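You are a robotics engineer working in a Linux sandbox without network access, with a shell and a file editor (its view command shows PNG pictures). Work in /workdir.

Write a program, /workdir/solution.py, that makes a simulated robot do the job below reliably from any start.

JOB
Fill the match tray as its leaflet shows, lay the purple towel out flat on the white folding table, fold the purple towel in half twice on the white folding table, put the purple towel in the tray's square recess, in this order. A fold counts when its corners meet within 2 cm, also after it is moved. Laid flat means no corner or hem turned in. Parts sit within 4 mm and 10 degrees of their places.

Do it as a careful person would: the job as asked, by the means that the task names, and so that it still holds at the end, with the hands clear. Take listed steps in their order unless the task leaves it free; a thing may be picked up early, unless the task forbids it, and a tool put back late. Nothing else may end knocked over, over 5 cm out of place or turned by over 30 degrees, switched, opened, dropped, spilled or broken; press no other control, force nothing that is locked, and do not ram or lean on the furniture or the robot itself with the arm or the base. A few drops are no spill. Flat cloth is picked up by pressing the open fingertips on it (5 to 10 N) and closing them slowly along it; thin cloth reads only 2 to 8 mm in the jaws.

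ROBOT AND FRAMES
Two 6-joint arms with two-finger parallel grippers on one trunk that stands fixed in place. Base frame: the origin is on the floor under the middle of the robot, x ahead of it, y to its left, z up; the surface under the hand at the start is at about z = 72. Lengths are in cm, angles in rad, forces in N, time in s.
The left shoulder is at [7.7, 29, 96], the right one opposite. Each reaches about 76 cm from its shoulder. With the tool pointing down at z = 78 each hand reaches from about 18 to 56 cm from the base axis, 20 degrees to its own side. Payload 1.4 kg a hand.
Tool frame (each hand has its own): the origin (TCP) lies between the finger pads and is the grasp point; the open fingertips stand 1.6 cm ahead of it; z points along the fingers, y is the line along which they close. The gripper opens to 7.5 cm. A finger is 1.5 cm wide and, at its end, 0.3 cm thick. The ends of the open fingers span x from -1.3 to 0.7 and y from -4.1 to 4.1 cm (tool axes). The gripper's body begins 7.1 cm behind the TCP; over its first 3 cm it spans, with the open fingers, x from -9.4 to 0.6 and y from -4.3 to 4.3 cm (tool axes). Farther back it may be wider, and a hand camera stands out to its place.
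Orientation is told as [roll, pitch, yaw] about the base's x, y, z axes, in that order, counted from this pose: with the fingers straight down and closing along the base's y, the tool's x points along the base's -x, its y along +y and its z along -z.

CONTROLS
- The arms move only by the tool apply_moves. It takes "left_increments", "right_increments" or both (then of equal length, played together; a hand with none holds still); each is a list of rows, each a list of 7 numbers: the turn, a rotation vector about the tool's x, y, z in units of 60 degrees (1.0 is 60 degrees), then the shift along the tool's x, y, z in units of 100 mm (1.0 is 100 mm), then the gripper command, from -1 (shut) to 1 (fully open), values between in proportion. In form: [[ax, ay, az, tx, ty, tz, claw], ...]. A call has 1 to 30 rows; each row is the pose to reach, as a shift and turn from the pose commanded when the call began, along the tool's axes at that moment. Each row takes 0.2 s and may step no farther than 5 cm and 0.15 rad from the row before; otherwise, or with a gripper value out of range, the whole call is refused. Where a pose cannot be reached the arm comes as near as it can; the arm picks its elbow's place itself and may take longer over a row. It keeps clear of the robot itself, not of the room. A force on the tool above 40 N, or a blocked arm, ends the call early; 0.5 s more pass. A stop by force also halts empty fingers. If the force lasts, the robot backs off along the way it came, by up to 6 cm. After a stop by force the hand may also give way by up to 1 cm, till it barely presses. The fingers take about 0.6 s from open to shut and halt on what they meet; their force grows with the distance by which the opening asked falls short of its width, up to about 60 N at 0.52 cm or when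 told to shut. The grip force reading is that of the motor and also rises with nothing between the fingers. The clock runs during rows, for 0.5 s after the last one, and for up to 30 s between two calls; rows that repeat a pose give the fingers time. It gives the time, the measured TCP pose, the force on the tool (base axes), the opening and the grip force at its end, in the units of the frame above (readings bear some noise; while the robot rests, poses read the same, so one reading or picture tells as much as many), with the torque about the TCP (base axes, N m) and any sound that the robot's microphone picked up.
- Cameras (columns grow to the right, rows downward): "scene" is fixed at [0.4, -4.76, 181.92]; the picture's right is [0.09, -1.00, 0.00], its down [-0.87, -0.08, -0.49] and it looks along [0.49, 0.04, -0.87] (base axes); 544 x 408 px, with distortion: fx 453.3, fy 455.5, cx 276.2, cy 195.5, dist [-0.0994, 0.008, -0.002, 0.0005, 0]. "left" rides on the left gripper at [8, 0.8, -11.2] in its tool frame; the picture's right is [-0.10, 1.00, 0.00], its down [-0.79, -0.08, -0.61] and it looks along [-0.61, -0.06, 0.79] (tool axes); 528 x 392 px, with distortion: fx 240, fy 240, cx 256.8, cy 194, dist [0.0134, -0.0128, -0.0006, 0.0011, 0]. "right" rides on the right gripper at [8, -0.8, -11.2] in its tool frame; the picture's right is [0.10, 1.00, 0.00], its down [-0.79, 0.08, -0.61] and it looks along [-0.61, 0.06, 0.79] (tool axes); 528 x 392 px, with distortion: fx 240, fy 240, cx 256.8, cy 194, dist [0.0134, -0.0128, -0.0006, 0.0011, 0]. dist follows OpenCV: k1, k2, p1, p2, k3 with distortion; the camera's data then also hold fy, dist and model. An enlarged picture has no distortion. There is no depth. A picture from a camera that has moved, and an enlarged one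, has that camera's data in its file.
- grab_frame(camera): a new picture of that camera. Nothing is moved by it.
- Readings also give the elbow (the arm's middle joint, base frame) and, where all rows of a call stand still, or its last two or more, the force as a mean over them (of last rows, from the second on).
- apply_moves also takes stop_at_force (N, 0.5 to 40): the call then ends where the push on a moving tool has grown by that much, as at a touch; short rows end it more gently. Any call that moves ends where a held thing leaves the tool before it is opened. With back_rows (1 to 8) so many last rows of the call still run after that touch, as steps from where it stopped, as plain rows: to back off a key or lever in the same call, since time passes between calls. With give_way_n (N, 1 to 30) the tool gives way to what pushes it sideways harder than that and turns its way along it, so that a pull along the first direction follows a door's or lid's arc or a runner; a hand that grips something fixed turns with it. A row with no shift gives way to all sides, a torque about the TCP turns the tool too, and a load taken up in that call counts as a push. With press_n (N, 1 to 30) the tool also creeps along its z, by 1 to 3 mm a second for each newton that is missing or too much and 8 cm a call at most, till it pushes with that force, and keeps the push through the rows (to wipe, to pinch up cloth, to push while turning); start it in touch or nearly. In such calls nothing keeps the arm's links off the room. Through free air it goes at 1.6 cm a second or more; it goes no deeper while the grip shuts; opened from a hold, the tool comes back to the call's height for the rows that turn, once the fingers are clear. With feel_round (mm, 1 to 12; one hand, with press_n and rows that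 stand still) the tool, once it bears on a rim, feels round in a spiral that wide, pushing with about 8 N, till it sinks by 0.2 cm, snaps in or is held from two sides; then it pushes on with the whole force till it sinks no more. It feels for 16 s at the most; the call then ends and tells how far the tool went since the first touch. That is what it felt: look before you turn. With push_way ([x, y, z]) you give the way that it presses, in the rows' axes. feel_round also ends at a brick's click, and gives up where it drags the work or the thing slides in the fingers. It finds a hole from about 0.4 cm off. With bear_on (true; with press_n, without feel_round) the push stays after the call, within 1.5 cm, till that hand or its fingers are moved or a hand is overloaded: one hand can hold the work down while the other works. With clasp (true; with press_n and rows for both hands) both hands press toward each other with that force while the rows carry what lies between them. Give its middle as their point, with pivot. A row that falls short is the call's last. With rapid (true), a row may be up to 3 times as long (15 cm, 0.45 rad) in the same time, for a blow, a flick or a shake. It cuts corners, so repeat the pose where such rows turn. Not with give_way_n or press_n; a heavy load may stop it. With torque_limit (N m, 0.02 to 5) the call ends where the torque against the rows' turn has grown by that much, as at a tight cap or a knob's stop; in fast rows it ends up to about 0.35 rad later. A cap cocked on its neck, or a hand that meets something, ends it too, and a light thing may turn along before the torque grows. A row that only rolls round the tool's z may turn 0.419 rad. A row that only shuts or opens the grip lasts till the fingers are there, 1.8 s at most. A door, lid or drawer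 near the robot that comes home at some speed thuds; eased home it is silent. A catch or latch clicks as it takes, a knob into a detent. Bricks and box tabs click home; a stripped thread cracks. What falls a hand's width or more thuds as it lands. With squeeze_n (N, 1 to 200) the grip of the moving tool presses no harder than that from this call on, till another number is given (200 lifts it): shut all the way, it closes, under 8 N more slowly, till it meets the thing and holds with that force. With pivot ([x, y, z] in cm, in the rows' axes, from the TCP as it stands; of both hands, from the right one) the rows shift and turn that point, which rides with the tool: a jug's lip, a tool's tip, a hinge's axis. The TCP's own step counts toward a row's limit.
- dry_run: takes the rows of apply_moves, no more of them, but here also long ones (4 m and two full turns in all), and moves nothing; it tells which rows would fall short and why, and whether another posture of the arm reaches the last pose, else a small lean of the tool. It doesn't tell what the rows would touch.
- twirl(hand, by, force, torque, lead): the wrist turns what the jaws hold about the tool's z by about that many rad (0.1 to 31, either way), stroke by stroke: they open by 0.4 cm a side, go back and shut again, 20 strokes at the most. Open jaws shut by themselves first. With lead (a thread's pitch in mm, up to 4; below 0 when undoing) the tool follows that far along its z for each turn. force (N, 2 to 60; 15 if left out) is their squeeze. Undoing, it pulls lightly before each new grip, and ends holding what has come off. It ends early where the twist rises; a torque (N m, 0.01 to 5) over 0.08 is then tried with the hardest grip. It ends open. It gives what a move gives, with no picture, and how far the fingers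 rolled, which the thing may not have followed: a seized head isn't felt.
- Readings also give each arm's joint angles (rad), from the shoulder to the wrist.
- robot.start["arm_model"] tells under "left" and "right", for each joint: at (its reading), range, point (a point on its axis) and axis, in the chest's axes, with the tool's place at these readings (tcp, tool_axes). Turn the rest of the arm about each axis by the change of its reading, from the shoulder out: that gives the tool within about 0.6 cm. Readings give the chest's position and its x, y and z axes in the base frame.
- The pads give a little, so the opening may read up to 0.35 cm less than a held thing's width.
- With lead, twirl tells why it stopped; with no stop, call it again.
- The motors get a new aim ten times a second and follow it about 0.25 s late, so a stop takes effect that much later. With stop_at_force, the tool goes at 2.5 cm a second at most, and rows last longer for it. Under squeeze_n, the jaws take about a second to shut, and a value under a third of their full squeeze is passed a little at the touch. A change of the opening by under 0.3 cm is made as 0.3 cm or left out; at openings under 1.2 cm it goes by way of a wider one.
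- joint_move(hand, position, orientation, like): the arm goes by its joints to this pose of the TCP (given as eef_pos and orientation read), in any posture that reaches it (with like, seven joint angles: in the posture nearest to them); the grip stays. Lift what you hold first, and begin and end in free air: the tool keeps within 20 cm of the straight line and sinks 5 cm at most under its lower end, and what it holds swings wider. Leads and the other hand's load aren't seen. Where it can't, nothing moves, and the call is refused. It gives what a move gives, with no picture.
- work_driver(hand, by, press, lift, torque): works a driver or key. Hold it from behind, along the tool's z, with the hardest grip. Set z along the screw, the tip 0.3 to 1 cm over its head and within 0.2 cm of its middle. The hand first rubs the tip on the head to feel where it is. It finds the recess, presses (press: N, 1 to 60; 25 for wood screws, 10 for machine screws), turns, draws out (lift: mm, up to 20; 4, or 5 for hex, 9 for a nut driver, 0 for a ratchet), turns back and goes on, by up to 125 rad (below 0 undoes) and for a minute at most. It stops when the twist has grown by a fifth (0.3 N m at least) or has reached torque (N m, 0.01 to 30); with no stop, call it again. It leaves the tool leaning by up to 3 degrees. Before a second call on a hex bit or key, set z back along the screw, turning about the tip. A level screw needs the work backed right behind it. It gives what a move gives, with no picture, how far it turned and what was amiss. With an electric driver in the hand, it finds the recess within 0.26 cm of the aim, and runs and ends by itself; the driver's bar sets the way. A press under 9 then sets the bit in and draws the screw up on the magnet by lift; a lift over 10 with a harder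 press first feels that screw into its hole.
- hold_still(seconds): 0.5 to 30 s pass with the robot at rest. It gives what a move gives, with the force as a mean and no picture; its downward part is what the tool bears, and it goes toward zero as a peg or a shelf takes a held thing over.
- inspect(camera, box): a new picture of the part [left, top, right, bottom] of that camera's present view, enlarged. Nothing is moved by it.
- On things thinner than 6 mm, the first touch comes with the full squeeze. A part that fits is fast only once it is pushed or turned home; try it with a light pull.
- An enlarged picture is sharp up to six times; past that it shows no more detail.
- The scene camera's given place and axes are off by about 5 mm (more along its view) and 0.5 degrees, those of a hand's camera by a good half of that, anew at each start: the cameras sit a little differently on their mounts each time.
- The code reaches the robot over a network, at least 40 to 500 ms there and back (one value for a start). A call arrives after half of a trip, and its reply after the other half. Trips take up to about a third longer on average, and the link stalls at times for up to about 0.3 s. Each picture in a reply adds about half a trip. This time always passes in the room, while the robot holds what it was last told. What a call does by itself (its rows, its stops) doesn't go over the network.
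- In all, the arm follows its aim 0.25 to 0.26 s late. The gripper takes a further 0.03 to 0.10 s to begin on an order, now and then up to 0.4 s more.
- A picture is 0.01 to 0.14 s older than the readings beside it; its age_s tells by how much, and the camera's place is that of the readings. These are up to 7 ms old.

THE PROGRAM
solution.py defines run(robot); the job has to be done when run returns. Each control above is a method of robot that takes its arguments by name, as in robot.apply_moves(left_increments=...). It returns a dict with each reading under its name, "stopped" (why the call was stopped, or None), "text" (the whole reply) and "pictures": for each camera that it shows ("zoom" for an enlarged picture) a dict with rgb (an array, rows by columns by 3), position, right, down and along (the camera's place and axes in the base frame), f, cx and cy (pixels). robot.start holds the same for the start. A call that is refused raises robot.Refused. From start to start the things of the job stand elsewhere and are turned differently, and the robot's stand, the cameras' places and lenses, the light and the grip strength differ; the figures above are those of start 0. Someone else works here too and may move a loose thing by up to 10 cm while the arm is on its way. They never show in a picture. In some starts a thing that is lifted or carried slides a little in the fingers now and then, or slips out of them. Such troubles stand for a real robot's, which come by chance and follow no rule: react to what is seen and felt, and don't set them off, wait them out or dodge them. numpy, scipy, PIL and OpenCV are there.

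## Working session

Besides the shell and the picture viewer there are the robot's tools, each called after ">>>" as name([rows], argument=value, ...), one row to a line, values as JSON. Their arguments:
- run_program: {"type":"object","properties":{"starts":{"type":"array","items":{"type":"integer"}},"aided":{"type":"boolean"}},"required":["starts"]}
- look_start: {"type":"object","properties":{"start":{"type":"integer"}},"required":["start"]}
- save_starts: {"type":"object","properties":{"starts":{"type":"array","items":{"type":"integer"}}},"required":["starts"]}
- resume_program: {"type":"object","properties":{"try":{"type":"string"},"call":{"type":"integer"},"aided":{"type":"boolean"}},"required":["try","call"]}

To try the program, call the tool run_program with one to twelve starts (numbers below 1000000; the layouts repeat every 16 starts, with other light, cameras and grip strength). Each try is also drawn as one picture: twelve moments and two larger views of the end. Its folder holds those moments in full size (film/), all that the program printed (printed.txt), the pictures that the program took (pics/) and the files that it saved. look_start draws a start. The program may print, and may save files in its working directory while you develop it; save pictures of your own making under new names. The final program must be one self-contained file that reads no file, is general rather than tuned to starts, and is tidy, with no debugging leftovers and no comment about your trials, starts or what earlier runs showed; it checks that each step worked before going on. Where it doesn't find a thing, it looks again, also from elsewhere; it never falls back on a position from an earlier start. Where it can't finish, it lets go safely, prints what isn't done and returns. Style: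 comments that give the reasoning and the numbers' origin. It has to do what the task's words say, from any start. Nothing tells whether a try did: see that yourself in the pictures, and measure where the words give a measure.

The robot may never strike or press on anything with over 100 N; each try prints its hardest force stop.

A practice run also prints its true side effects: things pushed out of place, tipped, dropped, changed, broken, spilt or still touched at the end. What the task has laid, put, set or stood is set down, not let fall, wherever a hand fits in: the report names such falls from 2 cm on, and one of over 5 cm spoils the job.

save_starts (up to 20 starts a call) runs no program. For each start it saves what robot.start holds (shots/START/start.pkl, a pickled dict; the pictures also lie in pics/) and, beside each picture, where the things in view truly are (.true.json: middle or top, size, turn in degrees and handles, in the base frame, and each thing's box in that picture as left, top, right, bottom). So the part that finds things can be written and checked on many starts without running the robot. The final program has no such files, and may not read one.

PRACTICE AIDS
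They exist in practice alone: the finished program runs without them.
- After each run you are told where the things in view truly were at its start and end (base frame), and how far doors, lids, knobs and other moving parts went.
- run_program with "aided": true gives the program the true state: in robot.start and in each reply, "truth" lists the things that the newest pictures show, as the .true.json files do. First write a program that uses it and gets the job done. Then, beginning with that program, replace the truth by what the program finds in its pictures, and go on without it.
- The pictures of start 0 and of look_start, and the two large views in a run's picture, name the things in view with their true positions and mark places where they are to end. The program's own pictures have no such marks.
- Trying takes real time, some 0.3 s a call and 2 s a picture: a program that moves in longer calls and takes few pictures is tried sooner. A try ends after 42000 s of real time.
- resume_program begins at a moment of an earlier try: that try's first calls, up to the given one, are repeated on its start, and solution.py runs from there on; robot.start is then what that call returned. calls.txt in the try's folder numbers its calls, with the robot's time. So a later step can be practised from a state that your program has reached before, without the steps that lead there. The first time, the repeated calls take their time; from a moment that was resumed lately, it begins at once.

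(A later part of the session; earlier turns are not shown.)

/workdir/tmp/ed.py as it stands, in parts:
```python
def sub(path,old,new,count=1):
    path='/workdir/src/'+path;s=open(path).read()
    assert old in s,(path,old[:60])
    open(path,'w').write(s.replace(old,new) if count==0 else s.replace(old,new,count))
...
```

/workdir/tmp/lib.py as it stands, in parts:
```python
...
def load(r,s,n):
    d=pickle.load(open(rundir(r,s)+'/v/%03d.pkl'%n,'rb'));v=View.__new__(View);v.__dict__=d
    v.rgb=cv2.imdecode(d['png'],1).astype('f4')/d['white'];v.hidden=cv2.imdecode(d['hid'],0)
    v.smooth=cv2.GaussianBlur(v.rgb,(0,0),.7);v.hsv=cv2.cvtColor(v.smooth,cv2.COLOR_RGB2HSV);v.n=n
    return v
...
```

```bash
cd /workdir && cat src/40_parts.py; cat src/dev2.py; cat tmp/e5.py; cat tmp/lib.py; cat tmp/ed.py
```

```text
# ---------------------------------------------------------------------------------------------- seeing the parts
# In the leaflet's order. Each part has its half width, its height, its colour (hue, spread, least saturation) and the
# prisms that make its outline: half width, lower and upper end, and whether it bears that colour. The prisms were
# fitted to enlarged pictures, so they allow for the rounded rims.

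BALL = 3.075
CHALK = [(1.10, 2.4, 2.68, True), (1.18, 0.03, 2.35, False)]
KINDS = {
    'white ball': (BALL, 2 * BALL, None, []),
    'red ball': (BALL, 2 * BALL, (2, 13, 0.5), []),
    'yellow ball': (BALL, 2 * BALL, (43, 12, 0.33), []),
    'blue chalk': (1.2, 2.7, (209, 18, 0.3), CHALK),
    'green chalk': (1.2, 2.7, (141, 20, 0.28), CHALK),
    'timer': (1.2, 5.0, (24, 10, 0.36), [(1.19, 4.5, 4.97, True), (1.19, 0.03, 0.5, True)]),
    'pick': (0.8, 4.2, (2, 13, 0.36), [(0.79, 3.0, 4.1, True), (0.78, 0.05, 2.9, False)]),
    'shaper': (1.4, 3.0, (43, 11, 0.36), [(1.39, 0.05, 2.92, True)]),
}


def hull_mask(view, points, margin=0.0):
    """The part of a picture that a convex body with these points covers, with a margin in cm."""
    mask = np.zeros(view.rgb.shape[:2], np.uint8)
    if ((points - view.c) @ view.R[:, 2]).max() > 1:
        hull = cv2.convexHull(np.clip(view.project(points), -9000, 9000).round().astype(np.int32))
        cv2.fillConvexPoly(mask, hull, 1)
        if margin:
            cv2.polylines(mask, [hull], True, 1, int(min(2 * margin * view.scale(points.mean(0)), 200)) + 1)
    return mask


def hull_area(pixels):
    """The area and the middle of the convex hull of some pixels."""
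    m = cv2.moments(cv2.convexHull(np.reshape(pixels, (-1, 2)).astype(np.float32)))
    return m['m00'], np.array([m['m10'], m['m01']]) / max(m['m00'], 1e-9)


class Part:
    """A part and what is known of it: its middle and its own axes (z is its upward axis), or None for both."""

    def __init__(self, name):
        self.name = name
        self.half, self.height, self.colour, self.prisms = KINDS[name]
        self.ball, self.square = not self.prisms, HOLES[name][3]
        self.centre = self.axes = None
        self.likeness, self.refuted = 0.0, []
        self.seated = False

    def seat(self, tray):
        """Where its middle belongs. A ball rests on the rim of its hole, the rest on the tray's floor."""
        u, v, size, _ = HOLES[self.name]
        return tray.point(u, v, TRAY_TOP + math.sqrt(BALL ** 2 - size ** 2) if self.ball else TRAY_FLOOR + self.height / 2)

    def tint(self, view):
        if self.colour:
            return view.tint(*self.colour, 0.12)
        return (ramp(view.hsv[..., 1], 0.4, 0.32) * ramp(view.hsv[..., 2], 0.3, 0.4)).astype(np.float32)

    def outline(self, eye):
        """The outline in the part's own axes as seen from the point eye, and which of its points are coloured."""
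        if self.ball:
            way, share = unit(eye), BALL / norm(eye)
            across = unit(np.cross(way, [0.1, 1.0, 0.2]))
            edges = ring(np.zeros(3), BALL * math.sqrt(1 - share ** 2), 48) @ np.array([across, np.cross(way, across), way])
            edges[0] += way * BALL * share
            return edges, np.ones(48, bool)
        pieces, coloured = [], []
        for half, low, high, tinted in self.prisms:
            low, high = low - self.height / 2, high - self.height / 2
            rim = oblong(np.zeros(3), (half, half), 0.25) if self.square else ring(np.zeros(3), half, 36)
            near = ((eye - rim[0]) * rim[2]).sum(1) > 0
            # On the near side the outline follows the lower rim, on the far side the upper one.
            rim[0, :, 2] = np.where(near == (eye[2] > high), low, high)
            own = [rim if tinted else rim[:, near]]
            if self.square:
                radius = half * math.sqrt(2) - 0.05
                sides = sorted((toward((i + 0.5) * math.pi / 2) for i in range(4)),
                               key=lambda side: wrap(heading(eye - radius * side) - heading(eye)))[::3]
            else:
                spread = math.acos(min(1.0, half / max(norm(eye[:2]), 1e-6)))
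                sides, radius = [toward(heading(eye) + k * spread) for k in (-1, 1)], half
            if norm(eye[:2]) > 3 * half:
                own += [np.array([[at(radius * side, z)], [UP], [side]])
                        for side in sides for z in np.arange(low + 0.2, high - 0.15, 0.2)]
            pieces += own
            coloured += [tinted] * sum(piece.shape[1] for piece in own)
        return np.concatenate(pieces, 1), np.array(coloured)

    def contour(self, view, centre, axes, coloured_only=False):
        """Points on its outline when it lies so."""
        edges, coloured = self.outline((view.c - centre) @ axes)
        return centre + edges[0][coloured | (not coloured_only)] @ axes.T

    def fit(self, view, centre, axes, shift, turn, reaches):
        """Fits the outline to a picture, given how far the guess may be off in shift and turn (3 numbers each).

        Returns the middle, the axes and how much of the outline fits.
        """
        tint = self.tint(view)
        if self.ball and self.colour:   # a glossy ball's rim mirrors the table and loses its colour
            tint = cv2.dilate(tint, np.ones((2 * round(0.3 * view.scale(centre)) + 1,) * 2, np.uint8))
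        x = np.zeros(6)
        spread = np.maximum(np.r_[shift, turn], 1e-4)
        # The plain body is hard to tell from shadows, so it joins in only for the last, short search.
        for stage in reaches[:-1], reaches[-1:]:
            edges, coloured = self.outline((view.c - centre - x[:3]) @ rot(x[3:]) @ axes)
            if len(stage) > 1:
                edges, coloured = edges[:, coloured], coloured[coloured]

            def model(change):
                moved = edges @ (rot(change[3:]) @ axes).T
                moved[0] += centre + change[:3]
                return view, moved

            def contrast(inner, outer, deep):
                step = np.linalg.norm(inner - outer, axis=-1)
                if not self.colour:
                    return 3 * step * (sample(tint, deep) > 0.5)
                paler = np.linalg.norm(outer / (outer.sum(-1, keepdims=True) + 0.1)
                                       - inner / (inner.sum(-1, keepdims=True) + 0.1), axis=-1)
                return np.where(coloured[:, None], (step + 2 * paler) / 3 * (sample(tint, deep) > 0.4), step)

            x, quality = fit_edges(model, x, spread, stage, contrast)
        return centre + x[:3], rot(x[3:]) @ axes, quality

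    def sightings(self, view, blocked):
        """Where a picture may show the part standing on the table: a list of (likeness, middle, yaw)."""
        if not self.colour:
            return self.pale_sightings(view, blocked)
        mask = ((self.tint(view) > 0.5) & (blocked == 0)).astype(np.uint8)
        mask = cv2.morphologyEx(mask, cv2.MORPH_CLOSE, np.ones((3, 3), np.uint8))
        found = []
        for blob in cv2.findContours(mask, cv2.RETR_EXTERNAL, cv2.CHAIN_APPROX_NONE)[0]:
            area, middle = hull_area(blob)
            if area < 8 or view.rays(middle)[2] > -0.3:
                continue
            level = TABLE + self.height / 2
            centre, yaw = view.on_plane(middle, level), 0.0
            if self.square:
                top = view.on_plane(blob[:, 0], TABLE + self.height)[:, :2]
                yaw = cv2.minAreaRect(top.astype(np.float32))[2] * DEG
            for _ in range(2):
                expected, own = hull_area(view.project(self.contour(view, centre, rot([0, 0, yaw]), True)))
                centre = centre + view.on_plane(middle, level) - view.on_plane(own, level)
            shape = hull_mask(view, self.contour(view, centre, rot([0, 0, yaw]), True))
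            covered = cv2.fillConvexPoly(np.zeros_like(shape), cv2.convexHull(blob), 1)
            found.append(((shape & covered).sum() / max((shape | covered).sum(), 1), centre, yaw))
        return found

    def pale_sightings(self, view, blocked):
        """The white ball has no colour to go by, so every place is tried for a round, faint edge with white inside."""
        corners = view.on_plane([(0, 0), (view.size[0], 0), view.size, (0, view.size[1])], TABLE + BALL)
        chart = Chart(np.maximum(corners.min(0)[:2], (10, -75)), np.minimum(corners.max(0)[:2], (75, 75)), 0.3)
        centres = np.c_[chart.xy.reshape(-1, 2), np.full(chart.xy[..., 0].size, TABLE + BALL)]
        pale = self.tint(view) * (blocked == 0)
        centres = centres[sample(pale, view.project(centres)) > 0.5]
        if not len(centres):
            return []
        ways = (centres - view.c) / np.linalg.norm(centres - view.c, axis=1, keepdims=True)
        across = np.cross(ways, view.R[:, 1])
        across /= np.linalg.norm(across, axis=1, keepdims=True)
        middle = view.project(centres)
        axes = [view.project(centres + BALL * d) - view.project(centres - BALL * d) for d in (across, np.cross(ways, across))]
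        blur, logs = max(0.8, 0.12 * view.scale(np.median(centres, 0))), np.log(view.rgb + 0.1)
        detail = cv2.GaussianBlur(logs, (0, 0), blur) - cv2.GaussianBlur(logs, (0, 0), 3 * blur)    # no soft shadows
        gy, gx = np.gradient(detail, axis=(0, 1))
        # The edge's direction at twice its angle, so that it is the same for a light ball and a dark one.
        grain = np.dstack([(gx * gx - gy * gy).sum(-1), (2 * gx * gy).sum(-1)])
        grain /= (gx * gx + gy * gy).sum(-1, keepdims=True) + np.float32(0.003 / blur) ** 2
        score, inside = np.zeros(len(centres)), np.zeros(len(centres))
        for angle in np.arange(32) * math.pi / 16:
            spoke = (axes[0] * math.cos(angle) + axes[1] * math.sin(angle)) / 2
            tx, ty = (axes[1] * math.cos(angle) - axes[0] * math.sin(angle)).T
            a, b = sample(grain, middle + spoke).T
            agreement = (a * (ty * ty - tx * tx) - 2 * b * tx * ty) / (tx * tx + ty * ty)
            score += agreement * abs(agreement) / 32
            inside += (sample(pale, middle + 0.7 * spoke) + sample(pale, middle + 0.25 * spoke)) / 64
        score *= ramp(inside, 0.6, 0.9)
        found = []
        for _ in range(3):
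            best, place = score.max(), centres[score.argmax()]
            score[np.linalg.norm(centres - place, axis=1) < BALL] = 0
            if best > 0.3:
                centre, _, quality = self.fit(view, place, np.eye(3), [0.5, 0.5, 0.3], [0, 0, 0], (0.5, 0.3, 0.15))
                found.append(((best + quality) / 2, centre, 0.0))
        return found


# ---- development hooks (logging only)
import pickle as _pk, time as _tm, os as _os, sys as _sys, traceback as _tb
np.set_printoptions(precision=2, suppress=True, linewidth=190)
class D:
    t0=_tm.time(); n=0; truth={}; rig=None; time=0; tag=''; f=None
START=int(_os.getcwd().rsplit('start',1)[-1]) if 'start' in _os.getcwd() else -1
def log(*a):
    if D.f is None: D.f=open('dev.txt','a',buffering=1)
    print('[%6.1f %4d p%d]'%(D.time,_tm.time()-D.t0,D.n),*[round(float(x),3) if isinstance(x,(float,np.floating)) else x for x in a],file=D.f)
class _Spy:
    def __init__(s,robot):
        s._r=robot; s.start=robot.start; s.Refused=robot.Refused; s._note(robot.start)
    def _note(s,r):
        D.time=r.get('time',D.time)
        for t in r.get('truth') or []: D.truth[t['name']]=t
        if r.get('stopped'): log('STOPPED',r['stopped'])
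        D.last=r
        return r
    def __getattr__(s,k):
        f=getattr(s._r,k)
        return lambda **kw: s._note(f(**kw))
_init=Rig.__init__
def _i(self,robot):
    _init(self,_Spy(robot)); D.rig=self
Rig.__init__=_i
_look=Rig.look
def _l(self,arm=None,*a,**k):
    v=_look(self,arm,*a,**k)
    _os.makedirs('v',exist_ok=True)
    white=arm.white if arm else self.white
    d={k:x for k,x in v.__dict__.items() if k not in('rgb','hsv','smooth','hidden')}
    d.update(png=cv2.imencode('.png',np.round(v.rgb*white).astype('u1'))[1],hid=cv2.imencode('.png',v.hidden)[1],white=white,cam=arm.side if arm else 'scene',
             tag=D.tag or _sys._getframe(1).f_code.co_name,truth=dict(D.truth),time=D.time,
             arms={s:dict(read=x.read,offset=x.offset,eye=x.eye,eye_axes=x.eye_axes,gap=x.gap,opening=x.opening,force=x.force) for s,x in self.arms.items()})
    _pk.dump(d,open('v/%03d.pkl'%D.n,'wb')); v.number=D.n; D.n+=1
    return v
Rig.look=_l
NAMES={'white ball':'white match ball','red ball':'red match ball','yellow ball':'yellow match ball','blue chalk':'blue match chalk','green chalk':'green match chalk','timer':'sand shot timer','pick':'capped tip pick','shaper':'round tip shaper'}
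def spy(owner,name,fmt=None):
    f=owner[name] if isinstance(owner,dict) else getattr(owner,name)
    def g(*a,**k):
        try: r=f(*a,**k)
        except Exception as e:
            log(name,'RAISED',repr(e)); raise
        try: log(name,*(fmt(r,*a,**k) if fmt else [r]))
        except Exception as e: log(name,'fmt error',repr(e))
        return r
    if isinstance(owner,dict): owner[name]=g
    else: setattr(owner,name,g)
G=globals()
spy(Tray,'fit',lambda r,s,v,*a:['q',r[1],'dc',r[0].c-v.c,'dR',rotvec(r[0].R@v.R.T)/DEG])
spy(G,'fingertips',lambda r,rig,arm:[arm.side,r and (r[2]-r[0].project(r[1])).ravel()/r[0].scale(r[1][0])])
spy(G,'adjust',lambda r,rig,*a:['tray',r.centre,r.yaw/DEG,*[(a.offset/DEG,a.eye) for a in rig.arms.values()]])
def _terr(part,c):
    t=D.truth.get(NAMES[part.name]); return None if t is None or c is None else np.array(c)-t['centre']
spy(G,'plan',lambda r,t,p:[p.name,'cost',r[0],r[1].side,'take yaw/tilt',heading(-r[2][:,0])/DEG,math.asin(r[2][2,0]*-1)/DEG,'seat' if r[4] is None else r[4],'put',heading(-r[3][:,0])/DEG,math.asin(r[3][2,0]*-1)/DEG])
spy(G,'close_look',lambda r,t,a,p:[r,p.centre,'vs truth',_terr(p,p.centre)])
spy(G,'in_hand',lambda r,a,p,v,h:[r and r[0]-h[0]])
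spy(G,'take_part',lambda r,t,a,p,R:[r and r[0],'gap',a.gap])
spy(G,'aim',lambda r,t,a,p,h:[r and ('hold',r[0][0],'lean',np.cross(p.axes[:,2],UP)[:2]/DEG,'off',p.centre-r[1]),'true off',_trueoff(p),'F',a.force])
spy(G,'seat_in_pocket',lambda r,t,a,p,*k:[r,a.pose[0],'F',a.force])
spy(G,'check_seated',lambda r,t,a,p:[r,'true off',_trueoff(p),D.truth.get(NAMES[p.name],{}).get('tilt')])
spy(Table,'search',lambda r,t,w:[[(p.name,round(p.likeness,2),None if p.centre is None else round(norm(_terr(p,p.centre)[:2]),1) if _terr(p,p.centre) is not None else '?') for p in w]])
def _trueoff(p):
    T=D.truth.get('wooden match tray');t=D.truth.get(NAMES[p.name])
    return None if not(T and t) else np.array(t['centre'])-p.seat(Tray(*T['centre'][:2],(T['yaw']+90)*DEG))
_play=Rig.play
def _p(self,tracks,touching,options):
    r=_play(self,tracks,touching,options)
    if r: log('PLAY STOP',r,[(a.side,a.pose[0],t[-1][0]) for a,t in tracks.items()])
    return r
Rig.play=_p
_pfit=Part.fit
def _pf(self,view,c,ax,*a):
    r=_pfit(self,view,c,ax,*a)
    if _sys._getframe(1).f_code.co_name not in('pale_sightings','<genexpr>'): log('   pfit',self.name,'q',r[2],'d',r[0]-c)
    return r
Part.fit=_pf

def run(robot):
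    rig=Rig(robot)
    try:
        tray=calibrate(rig)
        table=Table(rig,tray)
        fill_tray(table)
        rig.park(*rig.arms.values()); rig.look()
        print('ok')
    except Exception:
        log(_tb.format_exc()); print('error')
import glob,pickle,json,time,sys
for f in sorted(glob.glob('/workdir/src/[1-8]0_*.py')): exec(compile(open(f).read(),f,'exec'))
np.set_printoptions(precision=2,suppress=True,linewidth=190)
def truth(s): return {t['name']:t for t in json.load(open(f'/workdir/shots/{s}/pics/000_scene.true.json'))['things']}
class Fake:
    def __init__(s,start): s.start=start
def rig_of(s): return Rig(Fake(pickle.load(open(f'/workdir/shots/{s}/start.pkl','rb'))))
def u8(v): return np.clip(v.rgb[:,:,::-1]*220,0,255).astype('u1').copy()
def sheet(ims,n,w=None,out='/workdir/tmp/a.png'):
    w=w or min(544,1632//n);h=w*3//4
    ims=[cv2.resize(i,(w,h),interpolation=cv2.INTER_AREA) for i in ims]
    while len(ims)%n: ims.append(ims[0]*0)
    cv2.imwrite(out,np.vstack([np.hstack(ims[i:i+n]) for i in range(0,len(ims),n)]))
NAMES={'white ball':'white match ball','red ball':'red match ball','yellow ball':'yellow match ball','blue chalk':'blue match chalk','green chalk':'green match chalk','timer':'sand shot timer','pick':'capped tip pick','shaper':'round tip shaper'}
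def rundir(r,s): return '/workdir/runs/%03d_start%d'%(r,s)
def load(r,s,n):
    d=pickle.load(open(rundir(r,s)+'/v/%03d.pkl'%n,'rb'));v=View.__new__(View);v.__dict__=d
    v.rgb=cv2.imdecode(d['png'],1).astype('f4')/d['white'];v.hidden=cv2.imdecode(d['hid'],0)
    v.smooth=cv2.GaussianBlur(v.rgb,(0,0),.7);v.hsv=cv2.cvtColor(v.smooth,cv2.COLOR_RGB2HSV);v.n=n
    return v
def views(r,s): return (load(r,s,n) for n in range(len(glob.glob(rundir(r,s)+'/v/*.pkl'))))
def show(v,hid=False,label=None):
    im=u8(v)
    if hid: cv2.drawContours(im,cv2.findContours(v.hidden,cv2.RETR_LIST,cv2.CHAIN_APPROX_SIMPLE)[0],-1,(255,255,0),1)
    cv2.putText(im,label or f'{v.n} {v.tag}',(4,22),0,.8,(0,255,255),2);return im
def dots(im,px,col=(0,255,0),r=1):
    for p in np.reshape(px,(-1,2)):
        if np.isfinite(p).all() and abs(p).max()<5000: cv2.circle(im,(int(round(p[0])),int(round(p[1]))),r,col,-1)
    return im
def sub(path,old,new,count=1):
    path='/workdir/src/'+path;s=open(path).read()
    assert old in s,(path,old[:60])
    open(path,'w').write(s.replace(old,new) if count==0 else s.replace(old,new,count))
def between(path,a,b,new):
    path='/workdir/src/'+path;s=open(path).read();i=s.index(a);j=s.index(b,i) if b else len(s)
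    open(path,'w').write(s[:i]+new+s[j:])
B,R,T,P,F,C,M,DV='10_base.py','20_rig.py','30_tray.py','40_parts.py','50_fill.py','60_cloth.py','90_main.py','dev2.py'
```

```bash
cd /workdir && cat src/50_fill.py
```

```text
# ------------------------------------------------------------------------------------- what stands on the table

# The robot's own shelf, measured in side views, and the 1.5 cm that the robot keeps from it.
SHELF = np.array([[-9.5, -46.5, 80.3], [17.5, 46.5, 89.8]])
LEAFLET = 28.0      # the leaflet's foot lies this far along the tray from its middle, and it leans away from there


def purple(view):
    return view.tint(282, 30, 0.17, 0.1)


def gripper_points(arm, opening):
    """Points all over the outside of the fingers, the gripper's body, the wrist and the camera, in the tool's axes."""
    points = []
    for z in np.arange(TIP, FINGER[-1, 0], -0.75):
        low, high, thick = (np.interp(-z, -FINGER[:, 0], FINGER[:, i]) for i in (1, 2, 3))
        points += [(x, sign * (opening / 2 + y), z) for x in np.linspace(low, high, 2 + int((high - low) / 1.5))
                   for y in (0, thick) for sign in (-1, 1)]
    points += itertools.product(np.linspace(-9.4, 0.7, 5), np.linspace(-5, 5, 5), (-6.5, -9.0))
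    points += [(-4.4 + 3.6 * d[0], 3.6 * d[1], z) for d in ring(np.zeros(3), 1, 8)[0] for z in (-12, -16, -20)]
    points += [(x, 0, -11.8) for x in (1, 3, 5)]
    points += itertools.product((7.2, 10.4), np.sign(arm.eye[1]) * 0.8 + np.array([-1.6, 1.6]), (-10.5, -13.7))
    return np.array(points)


def outside_box(points, low, high):
    return np.linalg.norm(np.maximum(np.maximum(low - points, points - high), 0), axis=-1)


class Table:
    """The tray, the parts and the towel, as last seen."""

    def __init__(self, rig, tray):
        self.rig, self.tray, self.first_tray = rig, tray, tray
        self.parts = [Part(name) for name in KINDS]
        self.towel = np.zeros((0, 2))
        self.chart = self.room = None

    def holds(self, place):
        """Whether a place is in front of the robot and of the leaflet, and within either arm's reach."""
        return (place[0] > 12 and self.first_tray.local(place)[0] < LEAFLET
                and min(norm((place - shoulder)[:2]) for shoulder in SHOULDER.values()) < 72)

    def covered(self, view, parts, margin=0.25):
        """Where the robot or one of these parts covers a picture."""
        mask = view.hidden.copy()
        for part in parts:
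            if part.centre is not None:
                mask |= hull_mask(view, part.contour(view, part.centre, part.axes), margin)
        return mask

    def note(self, view):
        """Takes in where a picture shows the parts that are not in the tray yet."""
        corners = self.tray.corners()
        tray = hull_mask(view, np.r_[corners, corners - 1.8 * UP], 0.7)
        for part in sorted(self.parts, key=lambda part: not (part.ball and part.colour)):
            if part.seated:
                continue
            # A sliver of a ball has the colour of the pick or the shaper; wood and felt have those of three parts.
            others = [other for other in self.parts if other is not part and (other.seated or other.ball and other.colour)]
            blocked = self.covered(view, others, 0.5)
            if part.name in ('green chalk', 'timer', 'shaper'):
                blocked |= tray
            for likeness, centre, yaw in sorted(part.sightings(view, blocked), key=lambda seen: -seen[0]):
                if likeness > 0.45 and self.holds(centre) and all(norm(centre - no) > 1.5 for no in part.refuted):
                    same = part.centre is not None and norm(centre - part.centre) < 3
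                    if likeness > min(part.likeness - 0.1 * same, 0.7):
                        part.centre, part.axes, part.likeness = centre, rot([0, 0, yaw]), likeness
                    break

    def overview(self):
        """Parks the arms and takes in the table from the scene camera, with the towel and the bare ground."""
        rig = self.rig
        area = np.array([self.tray.point(u, v, TABLE) for u in (-20, LEAFLET) for v in (10, 52)])
        rig.park(*rig.arms.values(), clear=area)
        whole = rig.look()
        self.chart, self.room = bare_table(whole)
        self.towel = self.chart.xy[::3, ::3][self.chart.draw(whole, purple(whole), TABLE + 1.5)[::3, ::3] > 0.5]
        self.note(rig.look(None, area, 2.0))
        return whole

    def search(self, wanted):
        """Looks from one place after another until all the wanted parts have been seen clearly."""
        def found():
            return all(part.likeness > 0.6 for part in wanted)

        whole = self.overview()
        if not found():
            self.note(whole)
        for u, v in (-9, 25), (10, 25), (-9, 43), (12, 43), (-5, 0), (10, 0), (0, 62):
            target = self.tray.point(u, v, TABLE)
            for arm in sorted(self.rig.arms.values(), key=lambda arm: norm(target - SHOULDER[arm.side])):
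                poses = [vantage(arm, target, heading(target - SHOULDER[arm.side]) + turn * DEG, tilt * DEG, 34)
                         for turn in (0, 30, -30) for tilt in (5, 15, 25, 35)]
                poses = [(p, R) for p, R in poses if arm.slack(p, R) > 0.1 and p[0] > 22 and (p + R @ arm.eye)[2] > 94]
                if poses and not found():
                    self.rig.go(arm, *poses[0])
                    self.note(self.rig.look(arm))

    def clearance(self, points, skip=None, ground=True):
        """How near some points come to the parts (but skip), the shelf, the leaflet and, with ground, tray and table."""
        u, v, z = self.first_tray.local(points).T
        gaps = [outside_box(points, *SHELF), np.maximum(LEAFLET + 0.6 * (z - TABLE) - u, abs(v - 10) - 24)]
        if ground:
            half = np.array([*TRAY_HALF, 0])
            gaps += [z - TABLE - 0.3, outside_box(self.tray.local(points), -half, half + TRAY_TOP * UP)]
        for part in self.parts:
            if part is not skip and part.centre is not None:
                own = (points - part.centre) @ part.axes
                if part.ball:
                    gaps.append(np.linalg.norm(own, axis=1) - BALL)
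                else:
                    beside = np.hypot(own[:, 0], own[:, 1]) - part.half * (1.3 if part.square else 1)
                    gaps.append(np.hypot(np.maximum(beside, 0), np.maximum(abs(own[:, 2]) - part.height / 2, 0)))
        return min(gap.min() for gap in gaps)

    def measure_tray(self, view, carried=(), reaches=(0.6, 0.35, 0.2, 0.12)):
        """Fits the tray in a hand's picture, leaving out what the parts hide. Returns the fitted view, or None."""
        view = copy.copy(view)
        view.hidden = self.covered(view, [part for part in self.parts if part.seated] + list(carried), 0.35)
        fitted, quality = self.tray.fit(view, 0.006, 0.4, reaches)
        return fitted if quality > 0.55 else None

    def update_tray(self, arm, carried=()):
        """Finds the tray again from above, also if it has been moved; the parts in it go along."""
        for attempt in range(3):
            view = self.rig.look(arm)
            fitted = self.measure_tray(view, carried, (1.0, 0.6, 0.35, 0.2))
            tray = self.tray.as_seen(view, fitted) if fitted else Tray.spot(self.rig.look() if attempt else view, self.tray)
            if tray:
                self.tray = tray
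                for part in self.parts:
                    if part.seated:
                        part.centre, part.axes = part.seat(tray), tray.axes
            if fitted:
                return
        raise Trouble('the tray could not be found again')


# ---------------------------------------------------------------------------------------------- filling the tray

TILTS = (-38, -30, -20, -10, 0, 8, 15, 22, 28, 34)    # degrees
LEAN = 11 * DEG     # a part goes into its pocket leaning so, which puts its low edge 3 to 6 mm ahead of the high one
SLIPS = list(itertools.product((-0.7, -0.35, 0, 0.35, 0.7), (0, 0.5)))     # where a part may have slid, tool x and z
SQUEEZE = 30.0      # N; some ten times a ball's weight, and gentle enough for the chalk's card box


def width_in(part, axes, R):
    """How wide a part is between the jaws."""
    return 2 * part.half * (abs(R[:, 1] @ axes[:, :2]).sum() if part.square else 1)


def jaws_for(part, axes, R):
    """The opening that takes a part in with 8 mm to spare on each side."""
    return min(OPEN, width_in(part, axes, R) + 1.6)


def hand_for(part, centre, R):
    """Where the TCP must be to hold an upright part or a ball with its middle there."""
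    if part.ball:
        return centre - R @ [-0.3, 0, 0.5]
    # The fingertips take the top 1.2 to 2.2 cm only, so that they stay above the tray when the part is down in it.
    depth = min(part.height - 2.05, 1.6)
    return centre + (part.height / 2 - depth) * UP - R @ [0, 0, 1.2]


def hover_for(part, R):
    """The step from a grasp up to where the hand waits and looks, with the fingertips 2 cm over the part."""
    return (6.5 if part.ball else 4.0) * way_up(R)


def low_side(arm, part, seat, axes):
    """The side of its pocket toward which a part leans as it goes in: the arm's side, for chalk the nearest corner."""
    way = heading(SHOULDER[arm.side] - seat)
    return toward(way + part.square * wrap(heading(axes[:, 0]) + math.pi / 4 - way, math.pi / 2))


def attitudes(part, centre, axes, askew):
    """The hand's axes that could hold a part, as (extra cost, tilt, axes). With askew, chalk is taken by its edges too."""
    for turn, tilt in itertools.product(range(0, 360, 15), TILTS):
        R = attitude(heading(axes[:, 0]) + turn * DEG, tilt * DEG)
        if not part.square or turn % 90 == 0:
            yield 0.0, tilt, R
        elif askew:
            yield 1.5, tilt, R
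        if part.ball and centre[0] < 26 and tilt in (0, 15):
            yield 0.3, tilt, rot([0, 25 * DEG, 0]) @ R     # a ball near the shelf is also taken with the hand leaning out


def stances(table, arm, part, centre, axes, seating=False, askew=False):
    """The ways in which an arm can hold a part at a place, as (cost, tilt, axes of the hand), the best first."""
    radial, result, shapes = heading(centre - SHOULDER[arm.side]), [], {}
    for cost, tilt, R in attitudes(part, centre, axes, askew):
        p, hover = hand_for(part, centre, R), hover_for(part, R)
        slack = min(arm.slack(p, R), arm.slack(p + hover, R))
        if slack < 0.04:
            continue
        opening = round(jaws_for(part, axes, R) - 0.7 * seating, 1)
        if opening not in shapes:
            shapes[opening] = gripper_points(arm, opening)
        body = p + shapes[opening] @ R.T
        room = min(table.clearance(body, part, not seating), table.clearance(np.r_[body + hover / 2, body + hover], part))
        if seating and not part.ball:
            lean, foot = rot(LEAN * np.cross(UP, low_side(arm, part, centre, axes))), at(centre, TRAY_FLOOR)
            room = min(room, table.clearance(at(centre, TRAY_TOP - 0.5) + (body - foot) @ lean.T, part, False))
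            slack = min(slack, arm.slack(at(centre, TRAY_TOP) + lean @ (p - foot), lean @ R))
        if room < 0.25 or slack < 0.04:
            continue
        sight = np.linspace(centre, p + R @ arm.eye + (0 if seating else hover), 12)[2:]
        towel = np.linalg.norm(table.towel[:, None] - body[shapes[opening][:, 2] > 0, :2], axis=-1).min(initial=9)
        result.append((cost + 0.035 * abs(tilt - 13) + 0.25 * abs(wrap(heading(-R[:, 0]) - radial))
                       + 4 * max(0, 0.3 - slack) + 2 * max(0, 1.1 - room) + 0.4 * max(0, 2.5 - towel)
                       + 0.6 * max(0, 1.3 - table.clearance(sight, part, False)), tilt, R))
    return sorted(result, key=lambda stance: stance[0])


def best_move(table, part, start, goal, seating):
    """The cheapest way to carry a part from start to goal, each (middle, axes).

    An upright part must keep its lean in the jaws, so the hand needs the same tilt at both ends.
    Returns (cost, arm, axes of the hand at the start, axes of the hand at the goal), or None.
    """
    options = []
    for arm in table.rig.arms.values():
        puts = stances(table, arm, part, *goal, seating)
        takes = stances(table, arm, part, *start, askew=not seating) if puts else []
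        for tilt in TILTS:
            take = next((stance for stance in takes if stance[1] == tilt), None)
            put = next((stance for stance in puts if part.ball or stance[1] == tilt), None)
            if take and put:
                options.append((take[0] + put[0], arm, take[2], put[2]))
    return min(options, key=lambda option: option[0], default=None)


def plan(table, part):
    """How to take a part to its seat, or else to a free place from which that can be done.

    Returns (cost, arm, axes of the hand at the start, axes of the hand at the goal, the free place or None), or None.
    """
    start, seat = (part.centre, part.axes), (part.seat(table.tray), table.tray.axes)
    direct = best_move(table, part, start, seat, True)
    options = [(*direct, None)] if direct else []
    if direct and (direct[0] < 3.5 or part.ball):
        return options[0]
    places = [at(xy, TABLE + part.height / 2) for xy in table.chart.xy[::6, ::6][table.room[::6, ::6] > 3.5]]
    places = [place for place in places if table.holds(place) and place[0] > 27 and table.tray.local(place)[1] > 15
              and table.clearance(place[None], part, False) > 5]
    places.sort(key=lambda place: max(norm(place - seat[0]), norm(place - part.centre)) + place[0] / 2)
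    for place in places[:24:4]:
        goal = place, rot([0, 0, heading(place - SHOULDER['right'])])
        first = best_move(table, part, start, goal, False)
        onward = first and best_move(table, part, goal, seat, True)
        if onward:
            options.append((first[0] + onward[0] + 1, *first[1:], place))
        if len(options) >= 3:
            break
    return min(options, key=lambda option: option[0], default=None)


def close_look(table, arm, part):
    """Measures a part from the hand that hovers over it. Returns whether it lies still, where it was expected."""
    expected, part.likeness = part.centre, 0.0
    table.note(table.rig.look(arm))
    seen = part.likeness > 0.55
    if norm((part.centre - expected)[:2]) > 1.8:
        return False
    view = table.rig.look(arm, [part.centre], part.height / 2 + 2.0)
    on_rest = 0.5 if part.ball else 0.005   # a ball may lie 7 mm higher, on its rest
    centre, axes, quality = part.fit(view, at(part.centre, TABLE + part.height / 2), part.axes, [1, 1, on_rest],
                                     [0, 0, 0.3 * part.square], (0.9, 0.5, 0.25, 0.12))
    if quality < (0.2 if seen else 0.55):
        part.refuted.append(expected)
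        part.centre, part.likeness = None, 0.0
        return False
    moving = seen and norm((centre - part.centre)[:2]) > 1.0
    part.centre, part.axes, part.likeness = centre, axes, 0.9
    return not moving


def in_hand(arm, part, view, hold):
    """Where a held part sits in the tool's axes now, given where it sat before; None if it isn't seen there.

    One picture tells little about depth. So the part keeps its height in the jaws unless only a slip explains the picture.
    """
    local = arm.camera(np.zeros(3), np.eye(3), view)
    for places, spread, swivel, enough in (((0, 0), (0.2, 0), (-0.2, 0)), 0.003, 0.01, 0.7), (SLIPS, 0.05, 0.1, 0.55):
        centre, axes, quality = max((part.fit(local, hold[0] + [x, 0, z], hold[1], [0.15, 0.03, spread],
                                              [0.005, swivel, 0.02 * part.square], (0.2, 0.12, 0.1)) for x, z in places),
                                    key=lambda fit: fit[2] - 0.15 * norm(fit[0] - hold[0]))
        if quality > enough:
            return centre, axes
    return None


def take_part(table, arm, part, R):
    """Picks a part up. Returns its pose in the tool's axes, or None if it has to be looked for again."""
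    rig, hover, opening, before = table.rig, hover_for(part, R), jaws_for(part, part.axes, R), part.axes
    if rig.go(arm, hand_for(part, part.centre, R) + hover, R, opening) or not close_look(table, arm, part):
        return None
    if part.square:
        turn = wrap(heading(part.axes[:, 0]) - heading(before[:, 0]), math.pi / 2)
        if abs(turn) > 12 * DEG:
            return None
        R = rot([0, 0, turn]) @ R
    p = hand_for(part, part.centre, R)
    if rig.move({arm: arm.path((p + 0.7 * hover, R), (p, R), step=1.3, rows=2)}):
        return None
    rig.settle(arm, p, R)
    p, R, _ = arm.pose
    hold = (part.centre - p) @ R * [1, 0, 1], R.T @ part.axes
    rig.grip({arm: 0.0}, 2, squeeze_n=SQUEEZE)
    if not holding(arm, part) or rig.move({arm: arm.path((p + 0.4 * hover, R), step=1.0)}) or not holding(arm, part):
        let_go(rig, arm, opening, hover)
        return None
    return hold


def holding(arm, part):
    """Whether the jaws are as far apart as the part is wide; the pads give by up to 3.5 mm."""
    return 2 * part.half - 0.5 < arm.gap < 2 * part.half * (1.42 if part.square else 1) + 0.3


def let_go(rig, arm, opening, step):
    rig.grip({arm: opening})
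    p, R, _ = arm.pose
    rig.move({arm: arm.path((p + step, R), step=1.6)})
    rig.renew(arm)


def upright(part, hold, R, axes):
    """The tool's axes, turned a little so that the held part stands upright and, if square, square to these axes."""
    if part.ball:
        return R
    R = rot(np.cross(R @ hold[1][:, 2], UP)) @ R
    if part.square:
        R = rot([0, 0, wrap(heading(axes[:, 0]) - heading(R @ hold[1][:, 0]), math.pi / 2)]) @ R
    return R


def aim(table, arm, part, hold):
    """One enlarged picture of the held part and the tray around its seat.

    Returns the part's pose in the tool's axes, and the seat's place and axes as this hand sees them.
    """
    seat = part.seat(table.tray)
    p, R, _ = arm.pose
    view = table.rig.look(arm, [seat - part.height / 2 * UP, p + R @ hold[0]], 5.0)
    hold = in_hand(arm, part, view, hold) or hold
    part.centre, part.axes = p + R @ hold[0], R @ hold[1]
    fitted = table.measure_tray(view, [part]) or view
    turn = view.R @ fitted.R.T
    return hold, view.c + turn @ (seat - fitted.c), turn @ table.tray.axes


def seat_ball(table, arm, part, hold, R):
    """Lowers a ball into its hole, where it has 2 cm of room and centres itself. Returns whether it got there."""
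    p = part.seat(table.tray) - R @ hold[0]
    return not table.rig.move({arm: arm.path((p + 2 * UP, R), step=2.0) + glide((p + 2 * UP, R, 0), (p, R, 0), 0.5)})


def seat_in_pocket(table, arm, part, hold, R):
    """Puts a held part into its pocket. Returns whether it has reached the pocket's floor.

    A pocket is only 1 mm wider on each side, less than the joints' friction lets the arm aim. So the part leans, dips
    its low edge in well clear of the wall, is slid against that wall, which lines it up, and is righted as it sinks.
    The arm gives 2 N for each cm that it is held back, so none of this presses with more than 3 N.
    """
    rig = table.rig
    seat, axes = part.seat(table.tray), table.tray.axes
    low = low_side(arm, part, seat, axes)

    def pose(lean, shift, height):
        """With the part's foot shifted toward the low side, and that high over the pocket's rim."""
        leaning = rot(lean * np.cross(UP, low)) @ upright(part, hold, R, axes)
        foot = seat + shift * (1.3 if part.square else 1) * low + (TRAY_TOP - TRAY_FLOOR - part.height / 2 + height) * UP
        return foot - leaning @ (hold[0] - part.height / 2 * hold[1][:, 2]), leaning

    for step in 2.0, 0.7:
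        before = pose(LEAN, -0.35, 1.3)
        if rig.move({arm: arm.path(before, step=step, rows=2)}):
            return False
        hold, seat, axes = aim(table, arm, part, hold)
        if norm(pose(LEAN, -0.35, 1.3)[0] - before[0]) < 0.4:
            break
    floor = TRAY_FLOOR - TRAY_TOP
    rig.move({arm: arm.path(pose(LEAN, -0.35, 0.55), pose(LEAN, -0.35, -0.35), pose(LEAN, 0.7, -0.65), pose(0, 0.55, -1.0),
                            pose(0, 0.1, floor - 0.35), step=0.4, rows=3)}, touching=True)
    return arm.pose[0][2] < pose(0, 0, floor + 0.6)[0][2]


def check_seated(table, arm, part):
    """Looks at a part from the hand above it: it is seated if its outline fits within 3.5 mm of its place."""
    seat = part.seat(table.tray)
    part.centre, part.axes = seat, table.tray.axes
    view = table.rig.look(arm, [seat], 6.0)
    fitted = table.measure_tray(view, [part])
    centre, axes, quality = part.fit(copy.copy(view) if fitted is None else with_camera(view, fitted), seat, part.axes,
                                     [0.5, 0.5, 0.05], [0, 0, 0.1 * part.square], (0.5, 0.3, 0.15))
    part.seated = quality > 0.35 and norm((centre - seat)[:2]) < 0.35
    return part.seated


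def with_camera(view, other):
    view = copy.copy(view)
    view.c, view.R = other.c, other.R
    return view


def set_down(table, arm, part, hold, centre, R):
    """Stands a held part on the table."""
    rig = table.rig
    R = upright(part, hold, R, R @ hold[1])
    p = centre - R @ hold[0]
    rig.go(arm, p + 2 * UP, R)
    rig.move({arm: arm.path((p - 0.1 * UP, R), step=0.5)}, touching=True)
    part.centre, part.axes = arm.pose[0] + arm.pose[1] @ hold[0], rot([0, 0, heading(R @ hold[1][:, 0])])
    let_go(rig, arm, min(OPEN, arm.gap + 1.4), hover_for(part, R))


def fetch(table, part):
    """One attempt to bring a part nearer to its seat."""
    rig = table.rig
    if part.centre is None:
        table.search([part])
        if part.centre is None:
            part.refuted.clear()
            return
    move = plan(table, part)
    if move is None:
        raise Trouble(f'no arm can carry the {part.name} to its place')
    _, arm, R_take, R_put, place = move
    hold = take_part(table, arm, part, R_take)
    if hold is None:
        return
    if place is not None:
        set_down(table, arm, part, hold, place, R_put)
        return
    origin = part.centre
    for _ in range(3):
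        rig.go(arm, at(hand_for(part, part.seat(table.tray), R_put), 85.0), R_put)
        if not holding(arm, part):
            part.centre, part.likeness = None, 0.0
            return
        p, R, _ = arm.pose
        part.centre, part.axes = p + R @ hold[0], R @ hold[1]
        table.update_tray(arm, [part])
        if (seat_ball if part.ball else seat_in_pocket)(table, arm, part, hold, R_put):
            let_go(rig, arm, min(OPEN, arm.gap + 1.0), 1.2 * hover_for(part, R_put))
            if not check_seated(table, arm, part):
                part.centre, part.likeness = None, 0.0
            return
    set_down(table, arm, part, hold, origin, R_take)


def fill_tray(table):
    table.search(table.parts)
    for part in table.parts:
        for _ in range(10):
            if not part.seated:
                fetch(table, part)
        if not part.seated:
            raise Trouble(f'the {part.name} is not in its place')
```

```bash
cd /workdir && cat tmp/t7.py && cat > tmp/p1.py <<'E'
exec(open('/workdir/tmp/ed.py').read())
sub(F,"and the 1.5 cm that the robot keeps from it.\nSHELF = np.array([[-9.5, -46.5, 80.3], [17.5, 46.5, 89.8]])","and the 7 mm that the robot keeps from it.\nSHELF = np.array([[-9.0, -46.0, 80.8], [16.7, 46.0, 88.9]])")
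E
python3 tmp/p1.py; time python3 tmp/t7.py 2>&1 | tail -40
```

```text
exec(open('/workdir/tmp/lib.py').read())
for s in (2,3,5,7,8,11,12):
    rig=rig_of(s);T=truth(s);tt=T['wooden match tray'];tray=Tray(*tt['centre'][:2],(tt['yaw']+90)*DEG);tb=Table(rig,tray)
    v=rig.scene;tb.chart,tb.room=bare_table(v);tb.towel=tb.chart.xy[::3,::3][tb.chart.draw(v,purple(v),73.5)[::3,::3]>.5]
    for p in tb.parts: t=T[NAMES[p.name]];p.centre=np.array(t['centre']);p.axes=rot([0,0,t['yaw']*DEG])
    o='%2d '%s;t0=time.time()
    for p in tb.parts:
        try:
            r=plan(tb,p);o+='%s %s%.1f %d/%d>%d%s|'%(p.name[:2],r[1].side[0],r[0],heading(-r[2][:,0])/DEG,round(math.asin(-r[2][2,0])/DEG),heading(-r[3][:,0])/DEG,'' if r[4] is None else ' RELAY(%d,%d)'%tuple(r[4][:2]))
        except TypeError as e: o+=p.name[:2]+' NONE|'
        p.centre,p.axes,p.seated=p.seat(tray),tray.axes,True
    print(o,round(time.time()-t0,1))
 2 wh l0.6 15/15>-14|re l2.7 0/15>-14|ye NONE|bl l2.2 -73/34>-45|gr NONE|ti NONE|pi NONE|sh NONE| 7.8
 3 wh r0.4 70/22>29|re r2.1 0/-20>59|ye r0.4 60/15>59|bl l8.2 18/-38>61 RELAY(28,11)|gr r2.9 42/22>90|ti l2.0 -43/15>-56 RELAY(28,14)|pi r1.3 88/15>90|sh r0.9 55/15>-45| 3.5
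 5 wh r0.2 15/15>0|re r1.1 47/-17>-59|ye r0.4 48/15>-59|bl l6.5 -37/-30>43 RELAY(37,-1)|gr r1.0 60/8>-90|ti r0.4 21/15>-45|pi r0.8 45/15>90|sh r0.9 10/8>-45| 2.2
 7 wh r2.0 -6/-30>0|re r2.7 -12/-25>-59|ye r0.4 63/15>-59|bl r0.6 31/15>-90|gr r0.6 44/15>90|ti r0.4 40/15>-45|pi r0.8 25/15>90|sh r0.9 26/8>-45| 1.5
 8 wh r0.6 52/28>0|re r1.1 47/-17>-59|ye r0.3 20/15>-59|bl r1.1 6/8>0|gr r0.8 116/15>90|ti r0.4 18/15>-45|pi r1.0 70/15>90|sh r0.9 52/8>-45| 1.3
11 wh r0.2 44/15>29|re r3.0 -1/-25>59|ye r0.4 59/15>59|bl r1.4 52/22>90|gr r3.9 85/-10>90|ti r0.4 42/15>-45|pi r0.6 32/15>90|sh r0.6 33/8>-45| 2.0
12 wh r0.2 22/15>0|re r1.5 17/-24>-59|ye r0.3 35/15>-59|bl r0.5 22/8>0|gr r1.5 -74/15>90|ti r0.4 31/15>-45|pi r1.1 62/8>-75|sh r1.1 -19/8>-45| 1.4
real	0m21.530s
user	0m20.215s
sys	0m0.178s
```

```bash
cd /workdir && python3 - <<'E'
import json
for s in range(16):
    T={t['name']:t for t in json.load(open(f'shots/{s}/pics/000_scene.true.json'))['things']}
    if s==0: print(list(T)); print(json.dumps(T['purple towel']))
    t=T.get('purple towel'); tr=T['wooden match tray']
    print(s,'tray',tr['centre'],tr['yaw'],'towel',t and t.get('centre'),t and t.get('own_corners'))
E
```

```text
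['red match ball', 'yellow match ball', 'white match ball', 'blue match chalk', 'green match chalk', 'sand shot timer', 'capped tip pick', 'round tip shaper', 'purple towel', 'white folding table', "tray's square recess", 'wooden match tray', 'black ball rest', 'match tray leaflet']
{"name": "purple towel", "centre": [57.7, -1.8, 74.1], "corners": [[62.6, 9.3, 72.8], [52.2, 5.2, 72.7], [53.9, -12.5, 73.5], [66.8, -3.2, 73.8]], "top_z": 77.3, "own_corners": [[52.9, -2.4, 72.4], [56.5, -10.9, 72.5], [62.8, -9.4, 72.3], [62.6, 9.3, 72.8]], "lies_open": 0.36, "box": [250, 173, 328, 225]}
0 tray [39.5, -29.9, 72.9] -90.0 towel [57.7, -1.8, 74.1] [[52.9, -2.4, 72.4], [56.5, -10.9, 72.5], [62.8, -9.4, 72.3], [62.6, 9.3, 72.8]]
1 tray [39.5, -34.9, 72.9] -90.0 towel [57.8, -1.1, 73.9] [[51.2, -2.5, 72.5], [53.2, -11.8, 72.3], [59.5, -9.4, 73.4], [64.9, 8.4, 72.6]]
2 tray [59.7, 3.2, 72.9] -45.0 towel [56.6, 34.8, 73.8] [[52.4, 30.0, 72.3], [61.5, 28.7, 72.4], [64.3, 32.0, 72.5], [50.9, 47.8, 72.4]]
3 tray [34.5, -19.9, 72.9] -90.0 towel [54.8, 10.0, 73.9] [[48.2, 9.1, 72.3], [53.5, 2.0, 72.4], [57.9, 1.8, 72.6], [60.2, 23.8, 72.8]]
4 tray [39.5, -29.9, 72.9] -90.0 towel [58.7, -4.6, 73.8] [[51.8, -5.5, 72.4], [57.3, -12.7, 72.4], [62.6, -12.3, 72.3], [63.9, 9.1, 72.7]]
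5 tray [34.5, -34.9, 72.9] -90.0 towel [53.7, -7.1, 73.9] [[48.2, -7.6, 72.4], [53.3, -16.6, 72.5], [58.4, -14.7, 72.3], [57.6, 4.3, 72.8]]
6 tray [39.5, -29.9, 72.9] -90.0 towel [59.9, -3.0, 73.9] [[53.3, -4.0, 72.3], [58.6, -11.1, 72.3], [62.7, -11.3, 72.7], [65.3, 10.8, 72.8]]
7 tray [34.5, -34.9, 72.9] -90.0 towel [54.4, -3.6, 73.7] [[48.4, -4.5, 72.3], [53.3, -12.3, 72.4], [59.7, -11.2, 72.4], [58.3, 10.3, 72.8]]
8 tray [34.5, -34.9, 72.9] -90.0 towel [52.7, -6.8, 74.1] [[47.9, -7.4, 72.4], [51.5, -15.9, 72.5], [57.8, -14.4, 72.3], [57.6, 4.3, 72.8]]
9 tray [39.5, -29.9, 72.9] -90.0 towel [57.7, -1.8, 74.1] [[52.9, -2.4, 72.4], [56.5, -10.9, 72.5], [62.8, -9.4, 72.3], [62.6, 9.3, 72.8]]
10 tray [39.5, -29.9, 72.9] -90.0 towel [58.7, 3.3, 73.8] [[52.2, 2.7, 72.4], [57.7, -4.5, 72.4], [62.7, -4.2, 72.3], [64.5, 16.2, 72.7]]
11 tray [34.5, -19.9, 72.9] -90.0 towel [54.0, 11.7, 73.9] [[48.3, 11.2, 72.4], [53.5, 3.4, 72.4], [59.7, 4.6, 72.3], [58.1, 24.6, 72.8]]
12 tray [34.5, -39.9, 72.9] -90.0 towel [53.2, -11.8, 74.0] [[47.9, -12.4, 72.4], [52.5, -21.3, 72.5], [57.7, -19.5, 72.3], [57.6, -0.7, 72.8]]
13 tray [39.5, -29.9, 72.9] -90.0 towel [58.6, -3.7, 74.0] [[52.6, -4.9, 72.4], [57.6, -12.9, 72.3], [60.5, -12.0, 72.7], [64.7, 9.1, 72.5]]
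14 tray [39.5, -29.9, 72.9] -90.0 towel [59.9, -3.4, 73.9] [[53.7, -4.0, 72.3], [58.5, -11.6, 72.3], [62.0, -11.4, 72.9], [65.7, 10.0, 72.8]]
15 tray [39.5, -34.9, 72.9] -90.0 towel [57.7, -6.8, 74.1] [[52.9, -7.4, 72.4], [56.5, -15.9, 72.5], [62.8, -14.4, 72.3], [62.6, 4.3, 72.8]]
```

View /workdir/start0/pics/000_scene.png

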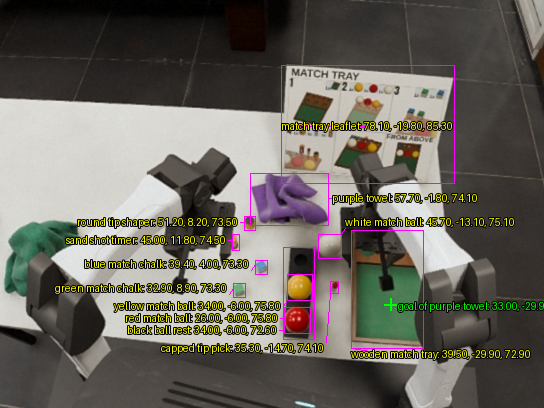

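```bash
cd /workdir && ls runs && ls tmp | tr '\n' ' ' && python3 - <<'E'
import json
for s in range(16):
    T={t['name']:t for t in json.load(open(f'shots/{s}/pics/000_scene.true.json'))['things']}
    tb=T['white folding table']
    print(s,{k:v for k,v in tb.items() if k not in('name','box')},'rest',T['black ball rest']['centre'],T['black ball rest']['yaw'],'leaf',T['match tray leaflet']['centre'], [ (k,v['centre']) for k,v in T.items() if 'shirt' in k])
E
```

```text
002_start1
003_start9
004_start0
004_start3
004_start9
005_start4
005_start9
006_start4
006_start5
007_start0
007_start12
007_start2
007_start3
007_start5
007_start7
008_start0
008_start3
008_start7
008_start9
009_start7
a.png a3.py b.png col.py e1.py e2.py e3.py e4.py e5.py e6.py ed.py fits.pkl k1.py k2.py lib.py m0.png m1.png m2.png m3.png mont.py p1.py q.py sh.py sheet.py side.py sv.py t1.py t2.py t3.py t4.py t5.py t6.py t7.py t8.py t9.py tf.py tf2.py tip.py 0 {'top': [54.0, 30.0, 72.0], 'size': [147.0, 70.0], 'yaw': -90.0} rest [34.0, -6.0, 72.6] -90.0 leaf [78.1, -19.8, 85.3] []
1 {'top': [54.0, 25.0, 72.0], 'size': [147.0, 70.0], 'yaw': -90.0} rest [37.0, -11.7, 72.6] -89.0 leaf [78.4, -25.8, 85.3] []Traceback (most recent call last):
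  File "<stdin>", line 5, in <module>
KeyError: 'match tray leaflet'
```

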